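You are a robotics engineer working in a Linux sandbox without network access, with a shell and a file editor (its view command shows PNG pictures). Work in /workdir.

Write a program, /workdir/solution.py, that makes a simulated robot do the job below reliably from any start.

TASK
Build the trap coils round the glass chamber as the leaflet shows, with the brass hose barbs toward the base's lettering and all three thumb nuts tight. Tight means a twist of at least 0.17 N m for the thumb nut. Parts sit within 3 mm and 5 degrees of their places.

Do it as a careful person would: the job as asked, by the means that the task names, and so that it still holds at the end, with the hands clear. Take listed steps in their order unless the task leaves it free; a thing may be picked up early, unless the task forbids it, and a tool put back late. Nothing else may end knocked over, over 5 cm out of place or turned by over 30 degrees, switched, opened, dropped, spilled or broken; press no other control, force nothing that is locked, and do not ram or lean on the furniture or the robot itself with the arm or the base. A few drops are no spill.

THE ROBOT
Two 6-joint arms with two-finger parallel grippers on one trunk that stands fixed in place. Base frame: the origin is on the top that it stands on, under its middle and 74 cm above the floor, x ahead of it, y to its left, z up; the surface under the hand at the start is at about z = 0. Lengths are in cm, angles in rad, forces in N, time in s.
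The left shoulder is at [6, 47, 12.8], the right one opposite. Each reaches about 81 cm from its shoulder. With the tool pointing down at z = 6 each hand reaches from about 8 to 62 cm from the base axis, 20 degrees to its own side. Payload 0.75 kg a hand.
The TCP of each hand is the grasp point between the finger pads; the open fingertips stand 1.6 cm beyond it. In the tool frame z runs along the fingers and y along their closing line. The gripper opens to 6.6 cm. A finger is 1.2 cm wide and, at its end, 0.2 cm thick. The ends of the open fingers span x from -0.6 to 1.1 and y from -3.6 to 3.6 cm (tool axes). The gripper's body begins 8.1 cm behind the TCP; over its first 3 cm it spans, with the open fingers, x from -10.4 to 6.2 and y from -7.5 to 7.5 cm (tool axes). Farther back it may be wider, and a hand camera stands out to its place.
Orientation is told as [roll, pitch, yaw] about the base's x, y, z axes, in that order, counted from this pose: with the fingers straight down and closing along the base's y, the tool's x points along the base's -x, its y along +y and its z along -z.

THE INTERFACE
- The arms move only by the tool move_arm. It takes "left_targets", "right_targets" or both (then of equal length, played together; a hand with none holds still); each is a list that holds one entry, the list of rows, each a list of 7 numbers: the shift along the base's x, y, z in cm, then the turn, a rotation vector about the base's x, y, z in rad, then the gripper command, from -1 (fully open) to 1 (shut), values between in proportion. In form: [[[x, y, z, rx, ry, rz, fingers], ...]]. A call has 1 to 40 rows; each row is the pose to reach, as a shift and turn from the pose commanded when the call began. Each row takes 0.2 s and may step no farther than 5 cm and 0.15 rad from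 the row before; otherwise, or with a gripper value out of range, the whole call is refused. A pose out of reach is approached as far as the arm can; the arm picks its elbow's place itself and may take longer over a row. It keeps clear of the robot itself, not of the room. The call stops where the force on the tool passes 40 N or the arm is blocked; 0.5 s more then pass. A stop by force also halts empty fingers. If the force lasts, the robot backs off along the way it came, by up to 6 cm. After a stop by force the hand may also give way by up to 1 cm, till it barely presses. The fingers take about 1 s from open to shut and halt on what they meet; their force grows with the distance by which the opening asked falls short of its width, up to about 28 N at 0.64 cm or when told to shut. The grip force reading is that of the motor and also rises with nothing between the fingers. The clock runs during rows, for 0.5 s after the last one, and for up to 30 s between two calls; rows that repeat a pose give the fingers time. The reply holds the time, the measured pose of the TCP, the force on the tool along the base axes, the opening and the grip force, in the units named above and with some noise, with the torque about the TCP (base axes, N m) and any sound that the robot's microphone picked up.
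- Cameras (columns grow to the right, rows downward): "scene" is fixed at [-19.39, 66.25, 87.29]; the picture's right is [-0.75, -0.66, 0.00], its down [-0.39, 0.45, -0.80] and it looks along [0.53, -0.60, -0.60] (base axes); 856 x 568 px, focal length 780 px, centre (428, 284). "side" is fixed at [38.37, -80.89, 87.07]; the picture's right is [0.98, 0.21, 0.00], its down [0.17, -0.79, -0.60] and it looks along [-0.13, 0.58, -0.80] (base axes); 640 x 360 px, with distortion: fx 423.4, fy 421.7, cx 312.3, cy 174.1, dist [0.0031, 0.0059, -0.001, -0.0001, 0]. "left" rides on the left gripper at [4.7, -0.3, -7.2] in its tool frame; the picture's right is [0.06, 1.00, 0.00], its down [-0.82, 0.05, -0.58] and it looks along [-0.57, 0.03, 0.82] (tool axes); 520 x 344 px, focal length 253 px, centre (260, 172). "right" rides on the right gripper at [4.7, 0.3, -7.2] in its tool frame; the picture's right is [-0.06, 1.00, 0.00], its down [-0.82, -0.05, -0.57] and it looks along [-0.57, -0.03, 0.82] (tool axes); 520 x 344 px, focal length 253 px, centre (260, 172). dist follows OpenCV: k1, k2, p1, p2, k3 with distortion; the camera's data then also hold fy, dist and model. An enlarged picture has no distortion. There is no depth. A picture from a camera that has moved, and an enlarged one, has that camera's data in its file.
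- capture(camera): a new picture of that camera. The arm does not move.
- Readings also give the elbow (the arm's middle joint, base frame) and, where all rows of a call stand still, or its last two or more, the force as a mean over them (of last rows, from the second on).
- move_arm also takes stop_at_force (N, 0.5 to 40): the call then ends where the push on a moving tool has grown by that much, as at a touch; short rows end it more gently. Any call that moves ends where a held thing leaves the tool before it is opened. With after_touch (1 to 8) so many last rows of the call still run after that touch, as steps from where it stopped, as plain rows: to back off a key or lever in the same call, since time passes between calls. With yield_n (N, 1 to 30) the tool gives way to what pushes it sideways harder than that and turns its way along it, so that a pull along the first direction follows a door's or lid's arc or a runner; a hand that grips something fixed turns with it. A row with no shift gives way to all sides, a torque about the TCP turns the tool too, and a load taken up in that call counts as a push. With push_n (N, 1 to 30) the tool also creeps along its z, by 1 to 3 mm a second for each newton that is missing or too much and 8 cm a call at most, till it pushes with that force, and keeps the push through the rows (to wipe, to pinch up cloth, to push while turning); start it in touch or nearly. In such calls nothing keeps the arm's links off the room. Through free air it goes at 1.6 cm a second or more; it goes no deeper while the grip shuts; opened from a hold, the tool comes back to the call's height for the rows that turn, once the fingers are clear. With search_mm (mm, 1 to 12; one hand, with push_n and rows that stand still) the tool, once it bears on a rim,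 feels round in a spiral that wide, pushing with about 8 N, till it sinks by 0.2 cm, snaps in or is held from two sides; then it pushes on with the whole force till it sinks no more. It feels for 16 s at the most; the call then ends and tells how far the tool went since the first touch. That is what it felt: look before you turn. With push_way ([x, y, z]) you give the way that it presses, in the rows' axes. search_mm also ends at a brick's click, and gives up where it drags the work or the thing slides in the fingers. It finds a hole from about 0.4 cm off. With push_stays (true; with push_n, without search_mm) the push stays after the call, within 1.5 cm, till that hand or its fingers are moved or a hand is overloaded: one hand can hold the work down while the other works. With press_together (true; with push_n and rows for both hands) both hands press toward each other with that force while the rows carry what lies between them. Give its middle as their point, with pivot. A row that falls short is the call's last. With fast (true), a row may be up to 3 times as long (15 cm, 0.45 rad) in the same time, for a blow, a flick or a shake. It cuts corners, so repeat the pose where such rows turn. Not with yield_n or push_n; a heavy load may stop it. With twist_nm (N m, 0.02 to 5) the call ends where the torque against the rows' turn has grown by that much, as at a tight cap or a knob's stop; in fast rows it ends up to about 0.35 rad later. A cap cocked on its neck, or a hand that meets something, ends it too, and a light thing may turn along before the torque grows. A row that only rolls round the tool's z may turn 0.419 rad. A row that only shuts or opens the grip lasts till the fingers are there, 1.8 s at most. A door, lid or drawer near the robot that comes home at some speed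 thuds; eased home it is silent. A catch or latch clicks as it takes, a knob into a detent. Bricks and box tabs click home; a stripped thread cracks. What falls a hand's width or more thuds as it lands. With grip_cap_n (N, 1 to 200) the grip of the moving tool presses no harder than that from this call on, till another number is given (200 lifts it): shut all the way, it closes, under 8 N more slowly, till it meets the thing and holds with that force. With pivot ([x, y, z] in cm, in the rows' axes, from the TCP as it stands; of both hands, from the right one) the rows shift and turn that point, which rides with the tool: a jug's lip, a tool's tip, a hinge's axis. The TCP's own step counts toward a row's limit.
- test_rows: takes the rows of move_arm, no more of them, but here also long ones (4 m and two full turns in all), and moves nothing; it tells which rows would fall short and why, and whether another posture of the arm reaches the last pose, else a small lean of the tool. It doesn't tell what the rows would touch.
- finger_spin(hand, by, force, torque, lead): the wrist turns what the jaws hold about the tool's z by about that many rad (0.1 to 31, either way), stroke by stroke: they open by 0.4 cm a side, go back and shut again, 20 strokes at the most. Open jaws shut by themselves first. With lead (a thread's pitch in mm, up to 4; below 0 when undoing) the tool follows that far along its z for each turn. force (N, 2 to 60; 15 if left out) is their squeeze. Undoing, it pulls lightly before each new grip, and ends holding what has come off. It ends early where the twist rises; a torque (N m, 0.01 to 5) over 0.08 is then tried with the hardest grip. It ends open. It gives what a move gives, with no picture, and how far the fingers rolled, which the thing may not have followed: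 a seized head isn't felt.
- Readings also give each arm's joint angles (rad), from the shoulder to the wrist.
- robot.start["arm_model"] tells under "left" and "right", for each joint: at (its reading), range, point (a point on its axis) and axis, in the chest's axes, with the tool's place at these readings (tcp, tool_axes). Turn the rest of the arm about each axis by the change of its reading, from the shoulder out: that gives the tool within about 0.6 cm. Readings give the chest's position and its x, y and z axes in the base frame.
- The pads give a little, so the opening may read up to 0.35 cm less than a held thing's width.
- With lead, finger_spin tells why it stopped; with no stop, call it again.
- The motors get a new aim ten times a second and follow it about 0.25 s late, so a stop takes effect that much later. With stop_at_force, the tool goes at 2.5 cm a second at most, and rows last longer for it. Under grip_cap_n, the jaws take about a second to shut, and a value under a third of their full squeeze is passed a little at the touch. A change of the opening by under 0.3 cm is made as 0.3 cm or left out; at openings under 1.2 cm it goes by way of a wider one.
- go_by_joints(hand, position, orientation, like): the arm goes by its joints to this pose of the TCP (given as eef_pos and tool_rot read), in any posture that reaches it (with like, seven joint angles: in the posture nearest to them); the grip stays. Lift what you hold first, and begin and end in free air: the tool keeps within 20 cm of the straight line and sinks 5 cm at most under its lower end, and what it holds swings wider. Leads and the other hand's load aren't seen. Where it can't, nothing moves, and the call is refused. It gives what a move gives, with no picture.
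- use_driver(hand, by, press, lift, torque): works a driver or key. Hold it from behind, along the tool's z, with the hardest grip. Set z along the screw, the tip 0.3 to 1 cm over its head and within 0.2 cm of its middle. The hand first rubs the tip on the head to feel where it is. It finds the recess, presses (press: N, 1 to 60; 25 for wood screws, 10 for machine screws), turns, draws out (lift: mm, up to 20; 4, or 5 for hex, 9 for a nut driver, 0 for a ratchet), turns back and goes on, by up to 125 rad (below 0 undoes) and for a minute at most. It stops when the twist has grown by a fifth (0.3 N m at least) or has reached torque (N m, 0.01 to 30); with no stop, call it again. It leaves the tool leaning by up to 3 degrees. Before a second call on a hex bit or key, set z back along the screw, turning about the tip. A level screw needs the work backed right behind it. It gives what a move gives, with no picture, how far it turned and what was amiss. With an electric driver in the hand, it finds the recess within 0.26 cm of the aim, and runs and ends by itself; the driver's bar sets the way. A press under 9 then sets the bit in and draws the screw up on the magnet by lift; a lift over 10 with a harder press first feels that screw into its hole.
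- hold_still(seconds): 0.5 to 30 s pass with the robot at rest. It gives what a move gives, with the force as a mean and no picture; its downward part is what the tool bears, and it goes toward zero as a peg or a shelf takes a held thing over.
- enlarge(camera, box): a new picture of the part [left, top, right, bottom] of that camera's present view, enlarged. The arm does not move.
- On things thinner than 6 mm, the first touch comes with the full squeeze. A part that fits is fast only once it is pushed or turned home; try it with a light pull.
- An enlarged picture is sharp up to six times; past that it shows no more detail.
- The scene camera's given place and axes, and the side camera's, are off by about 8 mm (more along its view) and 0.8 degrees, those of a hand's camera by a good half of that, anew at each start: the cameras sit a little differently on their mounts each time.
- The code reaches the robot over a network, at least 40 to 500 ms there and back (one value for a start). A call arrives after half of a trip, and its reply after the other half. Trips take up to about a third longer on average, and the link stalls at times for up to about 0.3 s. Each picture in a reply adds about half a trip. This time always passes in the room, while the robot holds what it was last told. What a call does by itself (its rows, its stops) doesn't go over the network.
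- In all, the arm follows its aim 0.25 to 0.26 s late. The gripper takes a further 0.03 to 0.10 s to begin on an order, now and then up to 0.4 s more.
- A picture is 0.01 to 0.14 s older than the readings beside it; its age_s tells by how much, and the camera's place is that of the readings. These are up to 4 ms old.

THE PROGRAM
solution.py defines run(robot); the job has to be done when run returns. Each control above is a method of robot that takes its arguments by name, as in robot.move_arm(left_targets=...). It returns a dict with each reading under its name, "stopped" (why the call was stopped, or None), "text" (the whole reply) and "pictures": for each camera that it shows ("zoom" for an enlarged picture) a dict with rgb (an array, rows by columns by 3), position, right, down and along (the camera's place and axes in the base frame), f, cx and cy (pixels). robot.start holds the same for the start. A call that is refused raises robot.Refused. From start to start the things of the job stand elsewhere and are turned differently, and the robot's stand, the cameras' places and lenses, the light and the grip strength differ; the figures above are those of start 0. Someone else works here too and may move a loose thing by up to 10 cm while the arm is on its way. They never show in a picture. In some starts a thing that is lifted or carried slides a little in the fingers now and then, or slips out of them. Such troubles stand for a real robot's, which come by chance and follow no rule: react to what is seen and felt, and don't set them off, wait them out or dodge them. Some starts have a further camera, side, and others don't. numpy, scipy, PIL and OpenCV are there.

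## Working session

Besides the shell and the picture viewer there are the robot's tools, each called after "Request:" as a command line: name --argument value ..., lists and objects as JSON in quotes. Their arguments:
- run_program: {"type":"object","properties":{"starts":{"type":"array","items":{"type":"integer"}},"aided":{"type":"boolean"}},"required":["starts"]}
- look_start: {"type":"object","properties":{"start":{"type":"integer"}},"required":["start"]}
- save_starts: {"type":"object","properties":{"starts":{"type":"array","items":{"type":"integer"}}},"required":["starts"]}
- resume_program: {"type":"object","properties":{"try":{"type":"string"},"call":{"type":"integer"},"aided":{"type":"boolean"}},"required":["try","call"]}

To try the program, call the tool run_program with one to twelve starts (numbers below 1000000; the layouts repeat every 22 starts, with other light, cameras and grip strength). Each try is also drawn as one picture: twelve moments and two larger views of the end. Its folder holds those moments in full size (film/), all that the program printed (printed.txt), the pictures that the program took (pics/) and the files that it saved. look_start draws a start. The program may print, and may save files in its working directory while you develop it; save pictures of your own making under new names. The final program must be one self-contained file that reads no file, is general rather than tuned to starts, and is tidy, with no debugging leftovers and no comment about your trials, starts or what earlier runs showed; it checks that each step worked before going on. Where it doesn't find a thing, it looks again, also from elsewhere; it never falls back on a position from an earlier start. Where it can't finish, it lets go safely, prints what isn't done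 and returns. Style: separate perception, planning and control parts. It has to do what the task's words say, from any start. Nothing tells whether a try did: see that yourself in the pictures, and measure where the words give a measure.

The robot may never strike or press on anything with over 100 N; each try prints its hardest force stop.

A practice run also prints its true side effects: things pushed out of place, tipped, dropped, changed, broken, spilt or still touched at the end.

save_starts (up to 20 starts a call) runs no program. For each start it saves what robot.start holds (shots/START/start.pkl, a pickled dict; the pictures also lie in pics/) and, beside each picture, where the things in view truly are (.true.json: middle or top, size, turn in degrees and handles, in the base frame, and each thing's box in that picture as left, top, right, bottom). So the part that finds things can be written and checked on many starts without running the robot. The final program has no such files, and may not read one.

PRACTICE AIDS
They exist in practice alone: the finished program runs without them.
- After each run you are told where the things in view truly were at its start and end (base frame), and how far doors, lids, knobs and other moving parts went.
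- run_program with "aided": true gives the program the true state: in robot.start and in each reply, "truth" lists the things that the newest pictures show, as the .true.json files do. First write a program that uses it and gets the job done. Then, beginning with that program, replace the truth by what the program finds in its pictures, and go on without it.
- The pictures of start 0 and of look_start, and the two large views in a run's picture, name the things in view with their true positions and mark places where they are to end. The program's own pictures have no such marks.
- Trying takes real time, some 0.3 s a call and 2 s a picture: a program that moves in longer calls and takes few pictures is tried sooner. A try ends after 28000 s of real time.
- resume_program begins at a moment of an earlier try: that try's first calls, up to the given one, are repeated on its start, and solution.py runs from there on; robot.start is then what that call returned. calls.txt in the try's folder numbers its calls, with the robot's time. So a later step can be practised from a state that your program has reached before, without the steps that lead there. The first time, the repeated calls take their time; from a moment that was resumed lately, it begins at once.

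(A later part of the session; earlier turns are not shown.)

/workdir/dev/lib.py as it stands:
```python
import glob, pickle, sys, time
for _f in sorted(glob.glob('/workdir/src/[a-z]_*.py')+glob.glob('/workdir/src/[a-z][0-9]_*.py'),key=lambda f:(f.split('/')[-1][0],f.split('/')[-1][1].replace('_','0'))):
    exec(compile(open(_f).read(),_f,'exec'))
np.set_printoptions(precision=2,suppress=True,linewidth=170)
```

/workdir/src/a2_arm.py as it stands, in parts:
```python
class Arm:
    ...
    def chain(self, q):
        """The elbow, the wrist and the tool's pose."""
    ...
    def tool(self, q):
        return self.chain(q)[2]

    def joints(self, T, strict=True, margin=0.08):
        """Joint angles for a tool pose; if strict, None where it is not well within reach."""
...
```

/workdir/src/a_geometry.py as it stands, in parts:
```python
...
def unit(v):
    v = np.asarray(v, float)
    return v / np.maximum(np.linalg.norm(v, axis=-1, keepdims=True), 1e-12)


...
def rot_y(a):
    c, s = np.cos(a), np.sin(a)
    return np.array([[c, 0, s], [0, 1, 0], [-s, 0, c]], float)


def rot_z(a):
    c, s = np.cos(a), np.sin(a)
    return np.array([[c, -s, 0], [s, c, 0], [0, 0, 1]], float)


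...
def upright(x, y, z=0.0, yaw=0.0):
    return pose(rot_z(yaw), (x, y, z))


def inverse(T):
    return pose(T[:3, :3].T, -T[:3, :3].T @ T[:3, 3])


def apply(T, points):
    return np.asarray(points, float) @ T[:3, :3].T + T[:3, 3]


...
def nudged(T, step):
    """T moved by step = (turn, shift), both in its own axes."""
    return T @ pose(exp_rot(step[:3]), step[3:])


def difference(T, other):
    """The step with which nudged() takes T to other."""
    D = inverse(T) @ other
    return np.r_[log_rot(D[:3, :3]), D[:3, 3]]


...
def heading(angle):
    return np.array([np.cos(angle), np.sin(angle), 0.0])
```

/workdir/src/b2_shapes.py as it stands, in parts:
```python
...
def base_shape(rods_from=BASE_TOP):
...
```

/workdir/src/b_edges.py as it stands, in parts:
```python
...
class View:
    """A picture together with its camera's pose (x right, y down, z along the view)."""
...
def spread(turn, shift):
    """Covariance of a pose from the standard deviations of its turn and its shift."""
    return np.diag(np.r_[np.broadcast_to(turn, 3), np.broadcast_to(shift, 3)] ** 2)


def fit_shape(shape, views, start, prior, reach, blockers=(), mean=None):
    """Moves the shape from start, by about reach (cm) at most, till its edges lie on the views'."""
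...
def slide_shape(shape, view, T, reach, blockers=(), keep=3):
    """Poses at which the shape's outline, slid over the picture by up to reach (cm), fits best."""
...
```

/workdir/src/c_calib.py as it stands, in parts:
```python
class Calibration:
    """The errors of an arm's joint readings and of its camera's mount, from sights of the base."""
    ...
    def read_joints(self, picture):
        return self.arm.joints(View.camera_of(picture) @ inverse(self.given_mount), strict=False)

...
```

View /tmp/a.png

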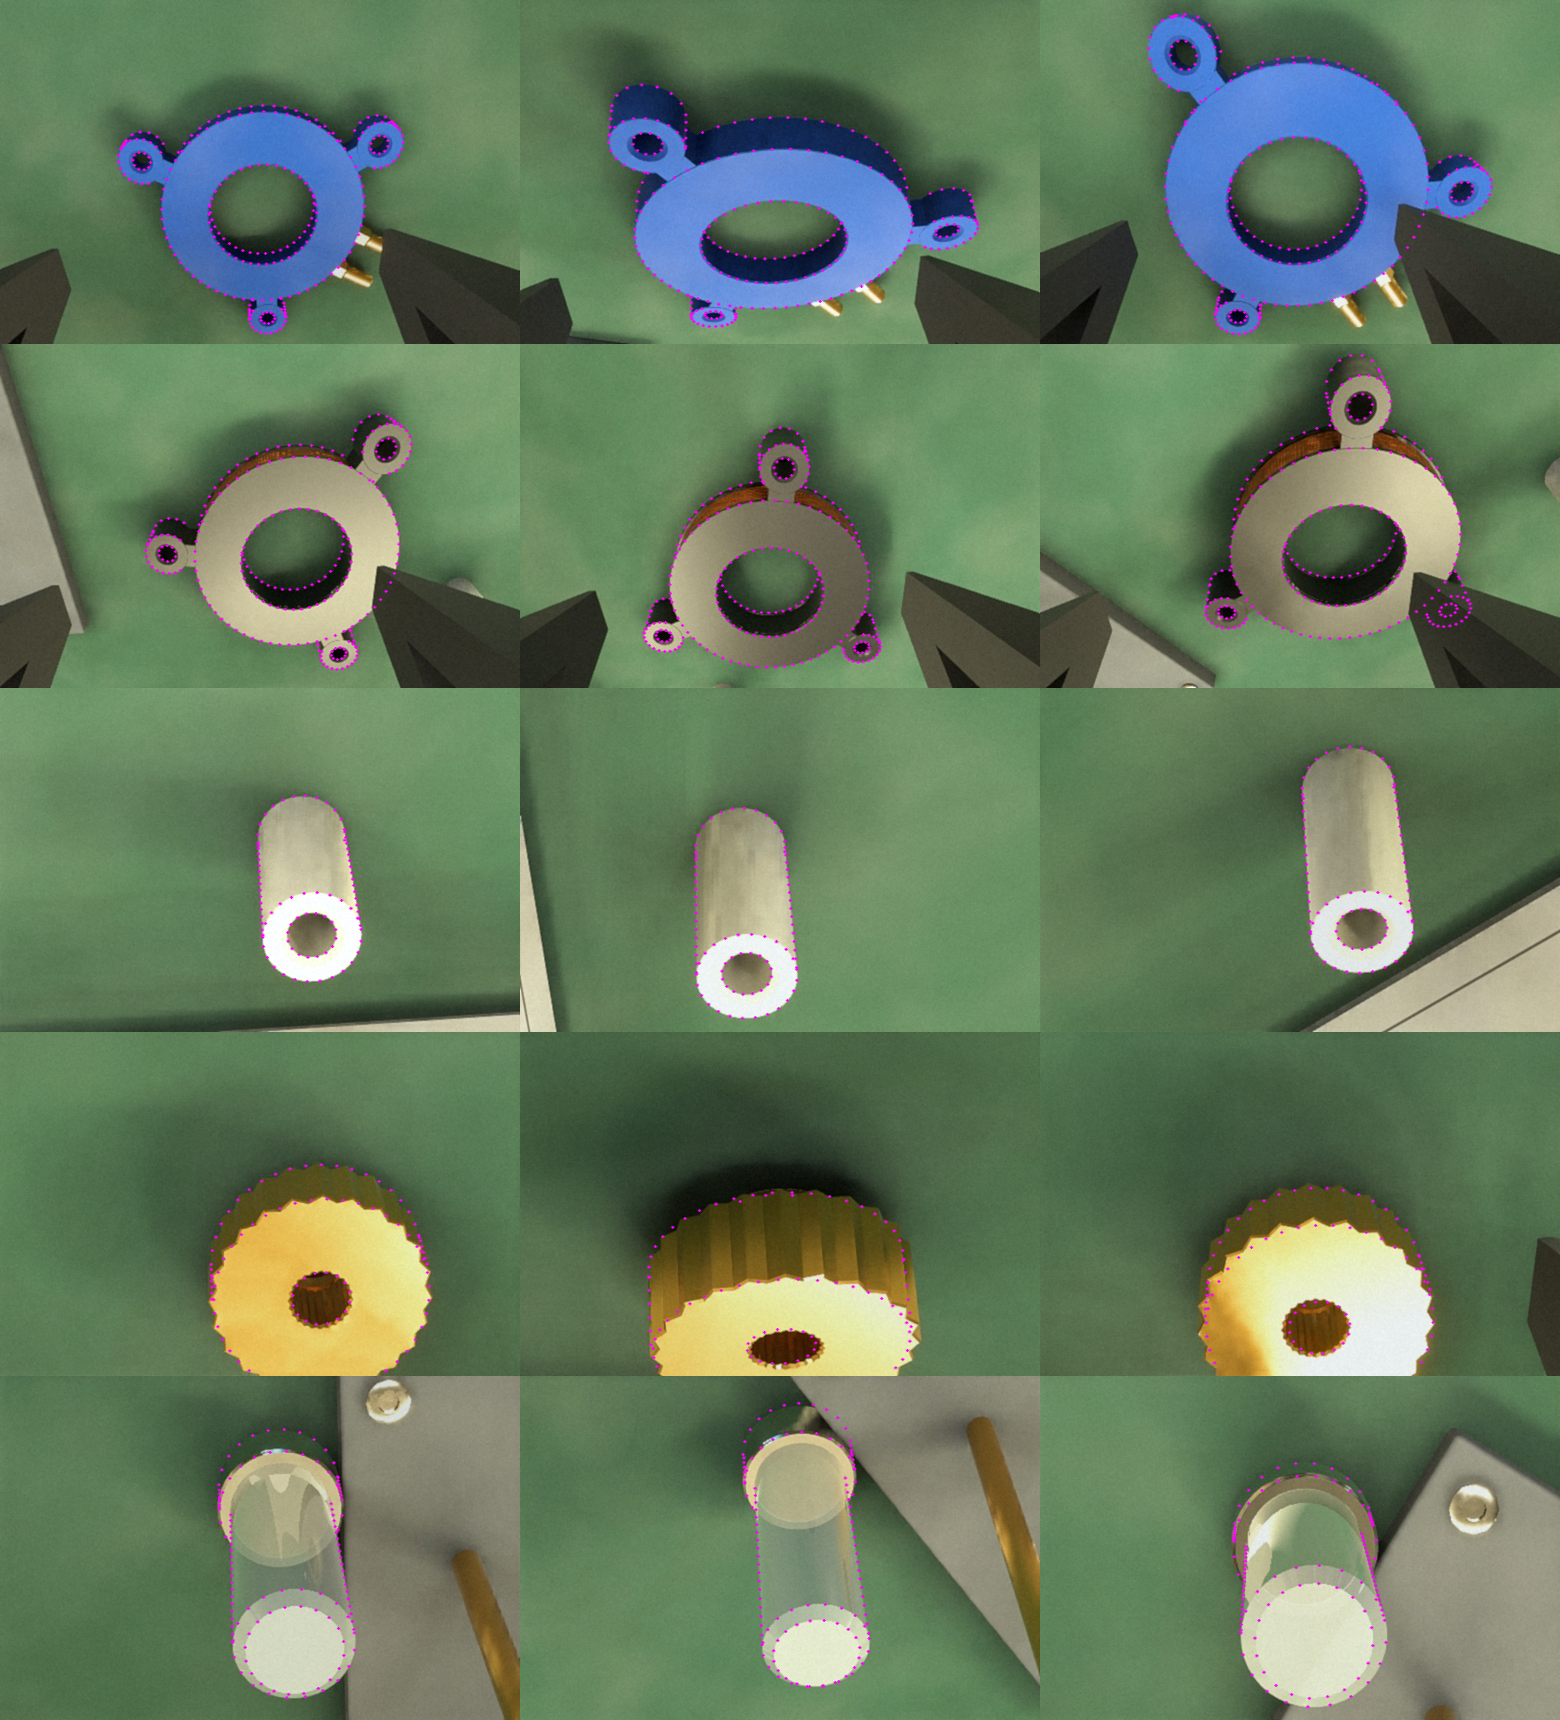

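```bash
cd /workdir; cat > /tmp/t5.py <<'EOF'
exec(open('/workdir/dev/geo.py').read())
B=base_shape(); out={}
for s in range(3):
    st=pickle.load(open(f'shots/{s}/start.pkl','rb')); arm=Arm(st,'right'); cal=Calibration(arm,st)
    L=pickle.load(open(f'runs/005_start{s}/log.pkl','rb')); D=[]
    for c,p,r in L:
        v=View(p)
        cands=sorted([x for dy in (-.06,0,.06) for x in slide_shape(B,v,upright(35,-18,0,dy),4.5)],key=lambda x:-x[0])[:3]
        fs=[fit_shape(B,[v],T,spread(.1,2),1.0) for _,T in cands]
        if not fs: continue
        f=max(fs,key=lambda f:f.support)
        if f.support>.75 and f.count>200: D.append((cal.read_joints(p),arm.joints(r['cmd'],False),inverse(v.camera)@f.T,f.covariance))
    out[s]=(arm.__dict__,cal.given_mount,D); print(s,len(D),cal.given_mount[:3,3])
pickle.dump(out,open('/tmp/cal2.pkl','wb'))
EOF
python3 /tmp/t5.py
cat > /tmp/t6.py <<'EOF'
exec(open('/workdir/dev/geo.py').read())
out=pickle.load(open('/tmp/cal2.pkl','rb'))
groups=dict(off=[.5*DEG]*3+[3*DEG]*3,mount=[.5*DEG]*3+[.5]*3,base=[3,3,.1],tilt=[.01,.01,.5],link=[.3,.3,.3],flex=[.02]*5,play=[.01]*3,cmd=[.5]*6,scale=[.02]*6,sin=[.01]*12,f=[.01])
for s,(ad,M,D) in out.items():
    arm=Arm.__new__(Arm); arm.__dict__=dict(ad); ad=dict(ad)
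    def grav(q):
        e,w,T=arm.chain(q); c=apply(T,(-1,0,-10)); a4=unit(w-e); a5=(rot_z(q[0])@rot_y(q[1]+q[2])@rot_z(q[3]))[:,1]; g=np.array([0,0,-1.])
        rad=heading(q[0])
        return np.array([((e-arm.shoulder)@rad*1.8+(w-e)@rad*1.1+(c-w)@rad*.7)/60,((w-e)@rad*1.1+(c-w)@rad*.7)/35,np.cross(c-w,g)@a4/10,np.cross(c-w,g)@a5/10,np.cross(c-w,g)@T[:3,2]/1])
    G=[grav(d[0]) for d in D]; W=[np.linalg.cholesky(np.linalg.inv(d[3]*.25+spread(.01*DEG,.004))).T for d in D]
    def model(use,x):
        P={};i=0
        for k in groups:
            n=len(groups[k]); 
            if k in use: P[k]=x[i:i+n];i+=n
            else: P[k]=np.zeros(n)
        arm.upper,arm.fore,arm.hand=np.array([ad['upper'],ad['fore'],ad['hand']])+P['link']
        Bp=nudged(upright(35+P['base'][0],-18+P['base'][1],P['tilt'][2],P['base'][2]),np.r_[P['tilt'][:2],0,0,0,0]); Mx=nudged(M,P['mount']); R=[]
        for (q,qc,seen,C),g in zip(D,G):
            dq=P['off']+np.r_[0,P['flex']*g]+np.r_[0,0,0,P['play']*np.tanh(g[2:]/.02)]+P['cmd']*(qc-q)+P['scale']*(q-[.8,.1,1.4,0,1.6,0])+P['sin'][:6]*np.sin(2*q)+P['sin'][6:]*np.cos(2*q)
            seen=seen.copy(); seen[2,3]*=1+P['f'][0]
            R.append(difference(inverse(arm.tool(q+dq)@Mx)@Bp,seen))
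        return np.array(R),P
    for extra in ([],['tilt'],['tilt','link'],['tilt','flex'],['tilt','play'],['tilt','cmd'],['tilt','scale'],['tilt','f']):
        use=['off','mount','base']+extra; sig=np.concatenate([groups[k] for k in groups if k in use])
        def res(x):
            R,_=model(use,x*sig); return np.r_[np.concatenate([w@r for w,r in zip(W,R)]),x]
        x=np.zeros(len(sig))
        for it in range(5):
            r0=res(x); J=np.array([(res(x+e*1e-4)-r0)/1e-4 for e in np.eye(len(x))]).T; w=1/np.sqrt(1+(r0/3)**2) if it>1 else r0*0+1
            x-=np.linalg.lstsq(J*w[:,None],r0*w,rcond=None)[0]
        R,P=model(use,x*sig); r0=res(x)
        print(s,extra[-1:],'chi',np.sqrt(np.mean(np.minimum(r0**2,25))).round(2),R[:,:3].std(0)/DEG,R[:,3:].std(0)*10,'off',P['off']/DEG,'m',P['mount'][3:],'|',*[P[k]*(100 if k not in('link','cmd') else 1) for k in extra[-1:]])
EOF
time python3 /tmp/t6.py
```

```text
0 48 [ 4.7   0.27 -7.07]
1 49 [ 4.74  0.27 -7.09]
2 48 [ 4.74  0.29 -7.1 ]
0 [] chi 2.69 [0.12 0.14 0.04] [0.27 0.22 0.3 ] off [ 0.   -0.18 -0.39  2.17 -1.96 -1.25] m [ 0.37 -0.46 -0.26] |
0 ['tilt'] chi 1.27 [0.08 0.06 0.04] [0.12 0.15 0.19] off [ 0.01 -0.49 -0.29  2.01 -2.02 -1.24] m [ 0.44 -0.48 -0.23] | [-0.37 -1.08 12.98]
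0 ['link'] chi 1.21 [0.07 0.05 0.04] [0.11 0.14 0.17] off [ 0.01 -0.62 -0.31  2.   -2.03 -1.24] m [ 0.44 -0.46 -0.27] | [-0.05 -0.06  0.01]
0 ['flex'] chi 1.25 [0.08 0.06 0.04] [0.12 0.14 0.19] off [ 0.01 -0.64 -0.15  2.01 -2.03 -1.24] m [ 0.44 -0.5  -0.21] | [ 0.13 -0.15  0.15  0.1   0.02]
0 ['play'] chi 1.27 [0.08 0.06 0.04] [0.12 0.15 0.19] off [ 0.01 -0.5  -0.29  2.01 -2.02 -1.24] m [ 0.44 -0.48 -0.23] | [-0.   -0.    0.01]
0 ['cmd'] chi 1.23 [0.08 0.06 0.04] [0.12 0.15 0.19] off [ 0.01 -0.5  -0.29  2.   -2.03 -1.24] m [ 0.44 -0.49 -0.23] | [-0.    0.01 -0.01 -0.02 -0.02 -0.02]
0 ['scale'] chi 1.2 [0.07 0.06 0.03] [0.11 0.14 0.18] off [ 0.01 -0.5  -0.36  2.   -2.04 -1.24] m [ 0.44 -0.49 -0.21] | [-0.21 -0.18 -0.12 -0.15 -0.13 -0.03]
0 ['f'] chi 1.25 [0.08 0.06 0.04] [0.11 0.14 0.18] off [ 0.01 -0.48 -0.31  2.   -2.01 -1.24] m [ 0.44 -0.48 -0.29] | [0.2]
1 [] chi 1.79 [0.08 0.05 0.06] [0.16 0.2  0.21] off [ 0.01 -0.04 -0.29  1.1  -1.56 -4.2 ] m [-0.21  0.49 -0.69] |
1 ['tilt'] chi 1.24 [0.06 0.05 0.05] [0.12 0.16 0.18] off [ 0.01 -0.26 -0.16  1.05 -1.67 -4.18] m [-0.19  0.46 -0.66] | [ 0.04 -0.6   4.71]
1 ['link'] chi 1.23 [0.06 0.05 0.05] [0.11 0.15 0.18] off [ 0.01 -0.24 -0.17  1.05 -1.67 -4.18] m [-0.19  0.34 -0.48] | [ 0.02  0.   -0.21]
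1 ['flex'] chi 1.21 [0.06 0.05 0.05] [0.11 0.15 0.18] off [ 0.01 -0.09 -0.02  1.05 -1.67 -4.18] m [-0.19  0.43 -0.6 ] | [-0.12 -0.33  0.15  0.22  0.14]
1 ['play'] chi 1.23 [0.06 0.05 0.05] [0.12 0.16 0.18] off [ 0.01 -0.26 -0.16  1.05 -1.67 -4.18] m [-0.19  0.46 -0.65] | [0.   0.   0.02]
1 ['cmd'] chi 1.22 [0.06 0.05 0.05] [0.11 0.15 0.17] off [ 0.01 -0.21 -0.17  1.05 -1.67 -4.19] m [-0.19  0.46 -0.65] | [ 0.01  0.02  0.01  0.    0.01 -0.  ]
1 ['scale'] chi 1.2 [0.05 0.05 0.05] [0.1  0.15 0.18] off [ 0.01 -0.07 -0.33  1.05 -1.66 -4.18] m [-0.19  0.46 -0.65] | [-0.16 -0.17  0.05 -0.01  0.02 -0.02]
1 ['f'] chi 1.24 [0.06 0.05 0.05] [0.11 0.15 0.17] off [ 0.01 -0.26 -0.16  1.05 -1.67 -4.18] m [-0.19  0.46 -0.64] | [-0.05]
2 [] chi 2.24 [0.1  0.09 0.05] [0.22 0.21 0.27] off [-0.01  0.36 -0.94  1.93  1.17 -1.81] m [ 0.15  0.25 -0.07] |
2 ['tilt'] chi 1.29 [0.06 0.06 0.04] [0.12 0.14 0.23] off [-0.01  0.   -0.84  1.8   1.11 -1.79] m [ 0.19  0.23 -0.05] | [-0.09 -0.92 17.61]
2 ['link'] chi 1.25 [0.06 0.06 0.04] [0.12 0.13 0.21] off [-0.01 -0.07 -0.85  1.81  1.11 -1.78] m [ 0.19  0.22 -0.03] | [-0.03 -0.04 -0.05]
2 ['flex'] chi 1.26 [0.06 0.06 0.04] [0.13 0.13 0.21] off [-0.01 -0.02 -0.29  1.81  1.1  -1.78] m [ 0.19  0.24 -0.06] | [-0.04 -0.95  0.04  0.1   0.21]
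2 ['play'] chi 1.26 [0.06 0.06 0.04] [0.13 0.12 0.22] off [-0.01  0.01 -0.8   1.8   1.1  -1.79] m [ 0.19  0.23 -0.04] | [ 0.01 -0.01  0.01]
2 ['cmd'] chi 1.25 [0.06 0.06 0.04] [0.12 0.14 0.22] off [-0.01 -0.04 -0.82  1.81  1.1  -1.79] m [ 0.18  0.24 -0.05] | [ 0.   -0.01 -0.02 -0.   -0.02  0.02]
2 ['scale'] chi 1.24 [0.06 0.06 0.05] [0.12 0.13 0.19] off [-0.    0.   -0.8   1.8   1.08 -1.78] m [ 0.19  0.23 -0.04] | [-0.03 -0.14 -0.13 -0.08 -0.09 -0.03]
2 ['f'] chi 1.28 [0.06 0.06 0.04] [0.12 0.14 0.21] off [-0.01  0.01 -0.85  1.8   1.13 -1.78] m [ 0.19  0.24 -0.11] | [0.2]
real	0m17.059s
user	0m17.172s
sys	0m0.063s
```

```bash
cd /workdir; ls; ls src dev runs; wc -l src/* dev/*; cat src/a_geometry.py src/a2_arm.py
```

```text
dev
mont.py
pics
runs
shots
solution.py
src
start0
dev:
__pycache__
basic.py
geo.py
kin.py
lib.py

runs:
002_start0
003_start0
004_start0
005_start0
005_start1
005_start2
006_start0
007_start0
008_start0

src:
a2_arm.py
a_geometry.py
b2_shapes.py
b_edges.py
c_calib.py
e_hand.py
     61 src/a2_arm.py
    107 src/a_geometry.py
     24 src/b2_shapes.py
    245 src/b_edges.py
     67 src/c_calib.py
    137 src/e_hand.py
      0 dev/__pycache__
     38 dev/basic.py
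     35 dev/geo.py
     29 dev/kin.py
      4 dev/lib.py
    747 total
"""Builds the trap coil stack: cooling plate, coil, glass chamber, three spacers, coil,
cooling plate and three thumb nuts.

The file has five parts: geometry, perception, planning, control and the task itself.
Lengths are in cm and angles in rad. Poses are 4 x 4 matrices.
"""
import itertools

import cv2
import numpy as np
from scipy.optimize import least_squares
from scipy.spatial.transform import Rotation

# ======================================================================================
# GEOMETRY
# ======================================================================================
DEG = np.pi / 180
UP = np.array([0.0, 0.0, 1.0])
DOWNWARD = np.diag([-1.0, 1.0, -1.0])       # the tool's axes at roll = pitch = yaw = 0


def unit(v):
    v = np.asarray(v, float)
    return v / np.maximum(np.linalg.norm(v, axis=-1, keepdims=True), 1e-12)


def wrap(angle, period=2 * np.pi):
    return (angle + period / 2) % period - period / 2


def rot_x(a):
    c, s = np.cos(a), np.sin(a)
    return np.array([[1, 0, 0], [0, c, -s], [0, s, c]], float)


def rot_y(a):
    c, s = np.cos(a), np.sin(a)
    return np.array([[c, 0, s], [0, 1, 0], [-s, 0, c]], float)


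def rot_z(a):
    c, s = np.cos(a), np.sin(a)
    return np.array([[c, -s, 0], [s, c, 0], [0, 0, 1]], float)


def exp_rot(w):
    return cv2.Rodrigues(np.asarray(w, float).reshape(3, 1))[0]


def log_rot(R):
    return Rotation.from_matrix(R).as_rotvec()


def rot_between(a, b):
    """The smallest rotation that takes direction a to direction b."""
    a, b = unit(a), unit(b)
    axis = np.cross(a, b)
    return exp_rot(unit(axis) * np.arctan2(np.linalg.norm(axis), a @ b))


def pose(R=None, p=(0, 0, 0)):
    T = np.eye(4)
    if R is not None:
        T[:3, :3] = R
    T[:3, 3] = p
    return T


def upright(x, y, z=0.0, yaw=0.0):
    return pose(rot_z(yaw), (x, y, z))


def inverse(T):
    return pose(T[:3, :3].T, -T[:3, :3].T @ T[:3, 3])


def apply(T, points):
    return np.asarray(points, float) @ T[:3, :3].T + T[:3, 3]


def shifted(T, shift):
    return pose(T[:3, :3], T[:3, 3] + shift)


def nudged(T, step):
    """T moved by step = (turn, shift), both in its own axes."""
    return T @ pose(exp_rot(step[:3]), step[3:])


def difference(T, other):
    """The step with which nudged() takes T to other."""
    D = inverse(T) @ other
    return np.r_[log_rot(D[:3, :3]), D[:3, 3]]


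def yaw_of(T):
    return np.arctan2(T[1, 0] - T[0, 1], T[0, 0] + T[1, 1])


def tilt_of(T):
    return np.arccos(np.clip(T[2, 2], -1, 1))


def heading(angle):
    return np.array([np.cos(angle), np.sin(angle), 0.0])


class Arm:
    """Kinematics of one arm: waist, shoulder, elbow, forearm roll, wrist pitch and wrist roll.

    The shoulder's angle counts from the vertical and the elbow's from the straight arm.
    """

    def __init__(self, start, side):
        model = start["arm_model"][side]
        chest = np.array(start["chest position"], float)
        points, tcp = np.array(model["point"], float) + chest, np.array(model["tcp"], float) + chest
        self.side, self.shoulder = side, points[1]
        self.upper = np.linalg.norm(points[3] - points[1])
        self.fore = np.linalg.norm(points[5] - points[3])
        self.hand = np.linalg.norm(tcp - points[5])
        motors = [0, 1, 3, 4, 5, 6]
        at_start = self.joints(self.read_pose(start), strict=False)
        zero = (at_start - np.array(model["at"])[motors]) * [0, 1, 1, 0, 1, 0]
        self.low, self.high = (np.array(model["range"], float)[motors] + zero[:, None]).T

    def read_pose(self, reply):
        turn = Rotation.from_euler("xyz", reply[self.side + "_tool_rot"]).as_matrix()
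        return pose(turn @ DOWNWARD, reply[self.side + "_eef_pos"])

    def chain(self, q):
        """The elbow, the wrist and the tool's pose."""
        waist = rot_z(q[0])
        elbow = self.shoulder + waist @ rot_y(q[1])[:, 2] * self.upper
        R = waist @ rot_y(q[1] + q[2])
        wrist = elbow + R[:, 2] * self.fore
        R = R @ rot_z(q[3]) @ rot_y(q[4]) @ rot_z(q[5])
        return elbow, wrist, pose(R, wrist + R[:, 2] * self.hand)

    def tool(self, q):
        return self.chain(q)[2]

    def joints(self, T, strict=True, margin=0.08):
        """Joint angles for a tool pose; if strict, None where it is not well within reach."""
        wrist = T[:3, 3] - self.hand * T[:3, 2] - self.shoulder
        cos = (wrist @ wrist - self.upper ** 2 - self.fore ** 2) / (2 * self.upper * self.fore)
        elbow = np.arccos(np.clip(cos, -1, 1))
        waist = np.arctan2(wrist[1], wrist[0])
        shoulder = (np.arctan2(np.hypot(*wrist[:2]), wrist[2])
                    - np.arctan2(self.fore * np.sin(elbow), self.upper + self.fore * np.cos(elbow)))
        M = (rot_z(waist) @ rot_y(shoulder + elbow)).T @ T[:3, :3]
        q = np.array([waist, shoulder, elbow, np.arctan2(M[1, 2], M[0, 2]),
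                      np.arccos(np.clip(M[2, 2], -1, 1)), np.arctan2(M[2, 1], -M[2, 0])])
        if strict and (min(elbow, q[4]) < 0.22 + margin or abs(q[3]) > 1.3
                       or np.any(q < self.low + margin) or np.any(q > self.high - margin)):
            return None
        return q

    def slopes(self, q):
        """Turn and shift of the tool, in base axes, for a small turn of each joint."""
        T, columns = self.tool(q), []
        for step in np.eye(6) * 1e-5:
            moved = self.tool(q + step)
            D = moved[:3, :3] @ T[:3, :3].T
            columns.append(np.r_[D[2, 1], D[0, 2], D[1, 0], moved[:3, 3] - T[:3, 3]] / 1e-5)
        return np.array(columns).T

wc: dev/__pycache__: Is a directory
```

```bash
cd /workdir; cat src/b_edges.py src/b2_shapes.py
```

```text
# ======================================================================================
# PERCEPTION: shapes, pictures and fitting the one to the other
# ======================================================================================
class Shape:
    """A rigid thing: the edges that a camera can see on it and the solids that hide them."""

    def __init__(self):
        self.points, self.tangents, self.weights = np.zeros((0, 3)), np.zeros((0, 3)), np.zeros(0)
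        self.barrels, self.tubes, self.hulls = [], [], []

    def add_edge(self, points, tangents, weight):
        self.points = np.vstack([self.points, points])
        self.tangents = np.vstack([self.tangents, tangents])
        self.weights = np.r_[self.weights, np.full(len(points), weight)]

    def circle(self, x, y, z, radius, count, weight=1.0, span=(0, 2 * np.pi)):
        a = span[0] + (np.arange(count) + 0.5) / count * (span[1] - span[0])
        c, s, o = np.cos(a), np.sin(a), np.zeros(count)
        self.add_edge(np.c_[x + radius * c, y + radius * s, o + z], np.c_[-s, c, o], weight)

    def line(self, a, b, count, weight=1.0):
        a, b = np.asarray(a, float), np.asarray(b, float)
        share = (np.arange(count)[:, None] + 0.5) / count
        self.add_edge(a + share * (b - a), np.tile(unit(b - a), (count, 1)), weight)

    def barrel(self, a, b, radius, count, weight=1.0):
        """A round side from a to b, whose outline depends on where it is seen from."""
        self.barrels.append((np.asarray(a, float), np.asarray(b, float), radius, count, weight))

    def tube(self, x, y, low, high, inner, outer):
        self.tubes.append((x, y, low, high, inner, outer))

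    def box(self, low, high, turn=0.0):
        normals = np.vstack([np.eye(3), -np.eye(3)]) @ rot_z(turn).T
        self.hulls.append((normals, np.r_[high, -np.asarray(low, float)]))

    def edges(self, eye):
        """Points, tangents and weights of all edges as seen from eye, hidden or not."""
        points, tangents, weights = [self.points], [self.tangents], [self.weights]
        for a, b, radius, count, weight in self.barrels:
            axis = unit(b - a)
            toward = eye - a - axis * ((eye - a) @ axis)
            cos = min(radius / max(np.linalg.norm(toward), 1e-6), 1.0)
            toward = unit(toward)
            aside = np.cross(axis, toward) * np.sqrt(1 - cos * cos)
            spine = a + (np.arange(count)[:, None] + 0.5) / count * (b - a)
            for side in (-1, 1):
                points.append(spine + radius * (cos * toward + side * aside))
                tangents.append(np.tile(axis, (count, 1)))
                weights.append(np.full(count, weight))
        return np.vstack(points), np.vstack(tangents), np.concatenate(weights)

    def hides(self, points, eye, grow=-0.03):
        """Which points lie in or behind this thing's solids, these grown by so much."""
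        ray = eye - points
        ray = np.where(np.abs(ray) < 1e-9, 1e-9, ray)
        hidden = np.zeros(len(points), bool)
        flat = ray[:, 0] ** 2 + ray[:, 1] ** 2
        for x, y, low, high, inner, outer in self.tubes:
            ta, tb = (low - grow - points[:, 2]) / ray[:, 2], (high + grow - points[:, 2]) / ray[:, 2]
            t0, t1 = np.maximum(np.minimum(ta, tb), 0), np.minimum(np.maximum(ta, tb), 1)
            dx, dy = points[:, 0] - x, points[:, 1] - y
            nearest = np.clip(-(dx * ray[:, 0] + dy * ray[:, 1]) / flat, t0, t1)
            r0, r1, least = (np.hypot(dx + t * ray[:, 0], dy + t * ray[:, 1]) for t in (t0, t1, nearest))
            hidden |= (t0 < t1) & (least < outer + grow) & (np.maximum(r0, r1) > inner - grow)
        for normals, offsets in self.hulls:
            rate = ray @ normals.T
            rate = np.where(np.abs(rate) < 1e-9, 1e-9, rate)
            t = (offsets + grow - points @ normals.T) / rate
            enter = np.max(np.where(rate < 0, t, 0), axis=1)
            leave = np.min(np.where(rate > 0, t, 1), axis=1)
            hidden |= np.maximum(enter, 0) < np.minimum(leave, 1)
        return hidden


class View:
    """A picture together with its camera's pose (x right, y down, z along the view)."""

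    def __init__(self, picture, camera=None):
        self.rgb = np.ascontiguousarray(picture["rgb"][..., :3])
        self.f = float(picture["f"])
        self.centre = np.array([picture["cx"], picture["cy"]], float) - 0.5
        self.size = np.array(self.rgb.shape[1::-1])
        self.camera = self.camera_of(picture) if camera is None else camera
        self.tone = cv2.GaussianBlur(16 * np.sqrt(self.rgb.astype(np.float32) + 8), (0, 0), 0.8)
        steps = np.linalg.norm(self.tone[::3, 2:] - self.tone[::3, :-2], axis=2) / 2
        self.grain = max(float(np.percentile(steps, 40)), 0.35)

    @staticmethod
    def camera_of(picture):
        axes = np.array([picture[k] for k in ("right", "down", "along")], float).T
        return pose(Rotation.from_matrix(axes).as_matrix(), picture["position"])

    def project(self, points):
        local = apply(inverse(self.camera), points)
        return self.centre + self.f * local[..., :2] / np.maximum(local[..., 2:], 1e-3)

    def rays(self, pixels):
        flat = (np.asarray(pixels, float) - self.centre) / self.f
        return np.concatenate([flat, np.ones_like(flat[..., :1])], -1) @ self.camera[:3, :3].T

    def on_level(self, pixels, height):
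        """Where the pixels' rays meet the level plane at this height."""
        eye, rays = self.camera[:3, 3], self.rays(pixels)
        return eye + rays * ((height - eye[2]) / np.minimum(rays[..., 2:], -1e-3))

    def contains(self, pixels, margin=2):
        return np.all((pixels >= margin) & (pixels <= self.size - 1 - margin), axis=-1)

    def sample(self, image, pixels):
        grid = np.asarray(pixels, np.float32).reshape(len(pixels), -1, 2)
        values = cv2.remap(image, grid, None, cv2.INTER_LINEAR, borderMode=cv2.BORDER_REPLICATE)
        return values.reshape(pixels.shape[:-1] + image.shape[2:])

    def edges_near(self, pixels, normals, reach):
        """Offsets and strengths (0 to 1) of the picture's edges along each normal."""
        steps = np.arange(-np.ceil(reach) - 2, np.ceil(reach) + 2.5)
        line = pixels[:, None] + steps[None, :, None] * normals[:, None]
        along = 1.3 * np.c_[-normals[:, 1], normals[:, 0]][:, None]
        before, middle, after = (self.sample(self.tone, line + k * along) for k in (-1, 0, 1))
        profile = (before + middle + after) / 3
        slope = np.linalg.norm(profile[:, 2:] - profile[:, :-2], axis=2) / 2
        askew = np.linalg.norm(after - before, axis=2)[:, 2:-2] / 2.6
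        a, b, c = slope[:, :-2], slope[:, 1:-1], slope[:, 2:]
        peak = (b > a) & (b >= c) & (b > 2.2 * self.grain) & (askew < 0.45 * b + self.grain)
        peak &= self.contains(line[:, 2:-2])
        offsets = steps[2:-2] + 0.5 * (a - c) / np.minimum(a - 2 * b + c, -1e-6)
        strength = np.where(peak, b * b / (b * b + (5 * self.grain) ** 2), 0)
        strength *= (b / np.maximum(slope.max(axis=1, keepdims=True), 1e-6)) ** 0.25
        best = np.argsort(-strength, axis=1)[:, :4]
        return np.take_along_axis(offsets, best, 1), np.take_along_axis(strength, best, 1)


class Outline:
    """The edges of a shape that one view should show when the shape is at pose T."""

    def __init__(self, shape, T, view, blockers=()):
        self.view = view
        eye = view.camera[:3, 3]
        own_eye = apply(inverse(T), eye)
        points, tangents, weights = shape.edges(own_eye)
        placed = apply(T, points)
        pixels = view.project(placed)
        keep = view.contains(pixels, 3) & ((placed - eye) @ view.camera[:3, 2] > 1.0)
        keep[keep] = ~shape.hides(points[keep], own_eye)
        for other, place, grow in blockers:
            back = inverse(place)
            keep[keep] = ~other.hides(apply(back, placed[keep]), apply(back, eye), grow)
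        self.index = np.flatnonzero(keep)
        self.points, self.weights, self.pixels = points[keep], weights[keep], pixels[keep]
        along = unit(view.project(apply(T, self.points + 0.01 * tangents[keep])) - self.pixels)
        self.normals = np.c_[-along[:, 1], along[:, 0]]
        self.scale = view.f / max(np.linalg.norm(own_eye - points.mean(axis=0)), 1.0)    # px per cm

    def search(self, reach):
        self.reach = reach
        self.offsets, self.strengths = self.view.edges_near(self.pixels, self.normals, reach)

    def linearise(self, T):
        """How far each point has moved along its normal, and the slope of that by a step of T."""
        M = inverse(self.view.camera) @ T
        local = apply(M, self.points)
        depth = np.maximum(local[:, 2:], 1e-3)
        flat = local[:, :2] / depth
        moved = np.sum((self.view.centre + self.view.f * flat - self.pixels) * self.normals, axis=1)
        by_point = np.c_[self.normals, -np.sum(flat * self.normals, axis=1)] * (self.view.f / depth)
        by_shift = by_point @ M[:3, :3]
        return moved, np.c_[np.cross(self.points, by_shift), by_shift]

    def match(self, moved, width):
        """Residual and weight of the likeliest picture edge for each point."""
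        gaps = self.offsets - moved[:, None]
        likely = self.strengths / (1 + (gaps / width) ** 2) ** 2
        rows, best = np.arange(len(gaps)), np.argmax(likely, axis=1)
        return gaps[rows, best], likely[rows, best] * self.weights


class Fit:
    """A fitted pose, its covariance, and the share of expected edges that were found."""

    def __init__(self, T, covariance, support, count):
        self.T, self.covariance, self.support, self.count = T, covariance, support, count
        self.spread = np.sqrt(np.diag(covariance))


def spread(turn, shift):
    """Covariance of a pose from the standard deviations of its turn and its shift."""
    return np.diag(np.r_[np.broadcast_to(turn, 3), np.broadcast_to(shift, 3)] ** 2)


def fit_shape(shape, views, start, prior, reach, blockers=(), mean=None):
    """Moves the shape from start, by about reach (cm) at most, till its edges lie on the views'."""
    mean = start if mean is None else mean
    T, stiffness = start, np.linalg.inv(prior)
    information, outlines = stiffness, []
    for stage in (reach, reach / 2.2, reach / 5, 0.0):
        outlines = [o for o in (Outline(shape, T, v, blockers) for v in views) if len(o.points)]
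        for outline in outlines:
            outline.search(min(max(stage * outline.scale, 3.0), 60.0))
        for narrowing in (0.7, 0.5, 0.35, 0.25, 0.25):
            information, pull = stiffness.copy(), -stiffness @ difference(mean, T)
            for outline in outlines:
                moved, slope = outline.linearise(T)
                width = narrowing * outline.reach
                gaps, weights = outline.match(moved, width)
                weighted = slope * (weights / (0.6 + 0.5 * width) ** 2)[:, None]
                information += weighted.T @ slope
                pull += weighted.T @ gaps
            T = nudged(T, np.linalg.solve(information, pull))
    found = expected = 0.0
    for outline in outlines:
        gaps = np.abs(outline.offsets - outline.linearise(T)[0][:, None])
        close = gaps < max(1.0, min(0.03 * outline.scale, 2.5))
        found += outline.weights @ np.any(close & (outline.strengths > 0.15), axis=1)
        expected += outline.weights.sum()
    return Fit(T, np.linalg.inv(information), found / max(expected, 1e-6), expected)


def slide_shape(shape, view, T, reach, blockers=(), keep=3):
    """Poses at which the shape's outline, slid over the picture by up to reach (cm), fits best."""
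    outline = Outline(shape, T, view, blockers)
    if len(outline.points) < 8:
        return []
    shrink = min(1.0, 22 / (reach * outline.scale), 40 / outline.scale) if reach < 1.5 else min(1.0, 45 / (reach * outline.scale))
    tone = cv2.resize(view.tone, None, fx=shrink, fy=shrink, interpolation=cv2.INTER_AREA)
    gx, gy = (cv2.Sobel(tone, cv2.CV_32F, *order, scale=1 / 8) for order in ((1, 0), (0, 1)))
    xx, xy, yy = ((a * b).sum(axis=2) for a, b in ((gx, gx), (gx, gy), (gy, gy)))
    norm = xx + yy + (5 * view.grain) ** 2
    field = cv2.GaussianBlur(np.dstack([(xx - yy) / norm, 2 * xy / norm, 0.3 * (xx + yy) / norm]), (0, 0), 0.7)
    span = int(np.ceil(reach * outline.scale * shrink))
    field = cv2.copyMakeBorder(field, span + 1, span + 1, span + 1, span + 1, cv2.BORDER_CONSTANT)
    score = np.zeros((2 * span + 1, 2 * span + 1), np.float32)
    corners = np.round((outline.pixels + 0.5) * shrink - 0.5).astype(int) + 1
    for (u, v), (nx, ny), weight in zip(corners, outline.normals, outline.weights):
        window = field[v:v + 2 * span + 1, u:u + 2 * span + 1]
        score += window @ np.float32([nx * nx - ny * ny, 2 * nx * ny, 1]) * weight
    score /= outline.weights.sum()
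    peaks = np.argwhere(score >= cv2.dilate(score, np.ones((5, 5), np.uint8)))
    peaks = sorted(peaks, key=lambda p: -score[p[0], p[1]])[:keep]
    middle = apply(T, outline.points.mean(axis=0))
    depth = (middle - view.camera[:3, 3]) @ view.camera[:3, 2]
    axes = view.camera[:3, :2] * (depth / view.f / shrink)
    return [(float(score[v, u]), shifted(T, axes @ np.array([u - span, v - span]))) for v, u in peaks]


# The kit's measures. Each part's frame has its origin in the middle of its underside; on the base
# and the rings x points to a rod or an ear, and the lettering and the hose barbs lie toward -x.
BASE_HALF, BASE_TOP, SOCKET_TOP = 7.0, 1.0, 1.97
ROD_RADIUS, ROD_TOP = 0.29, 11.87
RODS = np.array([5.2 * heading(k * 120 * DEG) for k in range(3)])


def base_shape(rods_from=BASE_TOP):
    shape, a = Shape(), BASE_HALF - 0.02
    corners = [(a, a), (-a, a), (-a, -a), (a, -a)]
    for here, there in zip(corners, corners[1:] + corners[:1]):
        shape.line((*here, BASE_TOP), (*there, BASE_TOP), 30)
        shape.circle(*np.sign(here) * 6.1, BASE_TOP + 0.05, 0.43, 8, 0.3)
    shape.box((-a, -a, 0), (a, a, BASE_TOP))
    for x, y, _ in RODS:
        shape.barrel((x, y, rods_from), (x, y, ROD_TOP - 0.2), ROD_RADIUS - 0.01, 20)
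        shape.circle(x, y, ROD_TOP, 0.2, 8)
        shape.tube(x, y, BASE_TOP, ROD_TOP - 0.12, 0, ROD_RADIUS - 0.01)
    for radius in (1.29, 1.7):
        shape.circle(0, 0, SOCKET_TOP, radius, 24, 0.7)
    shape.tube(0, 0, BASE_TOP, SOCKET_TOP, 1.29, 1.7)
    return shape
```

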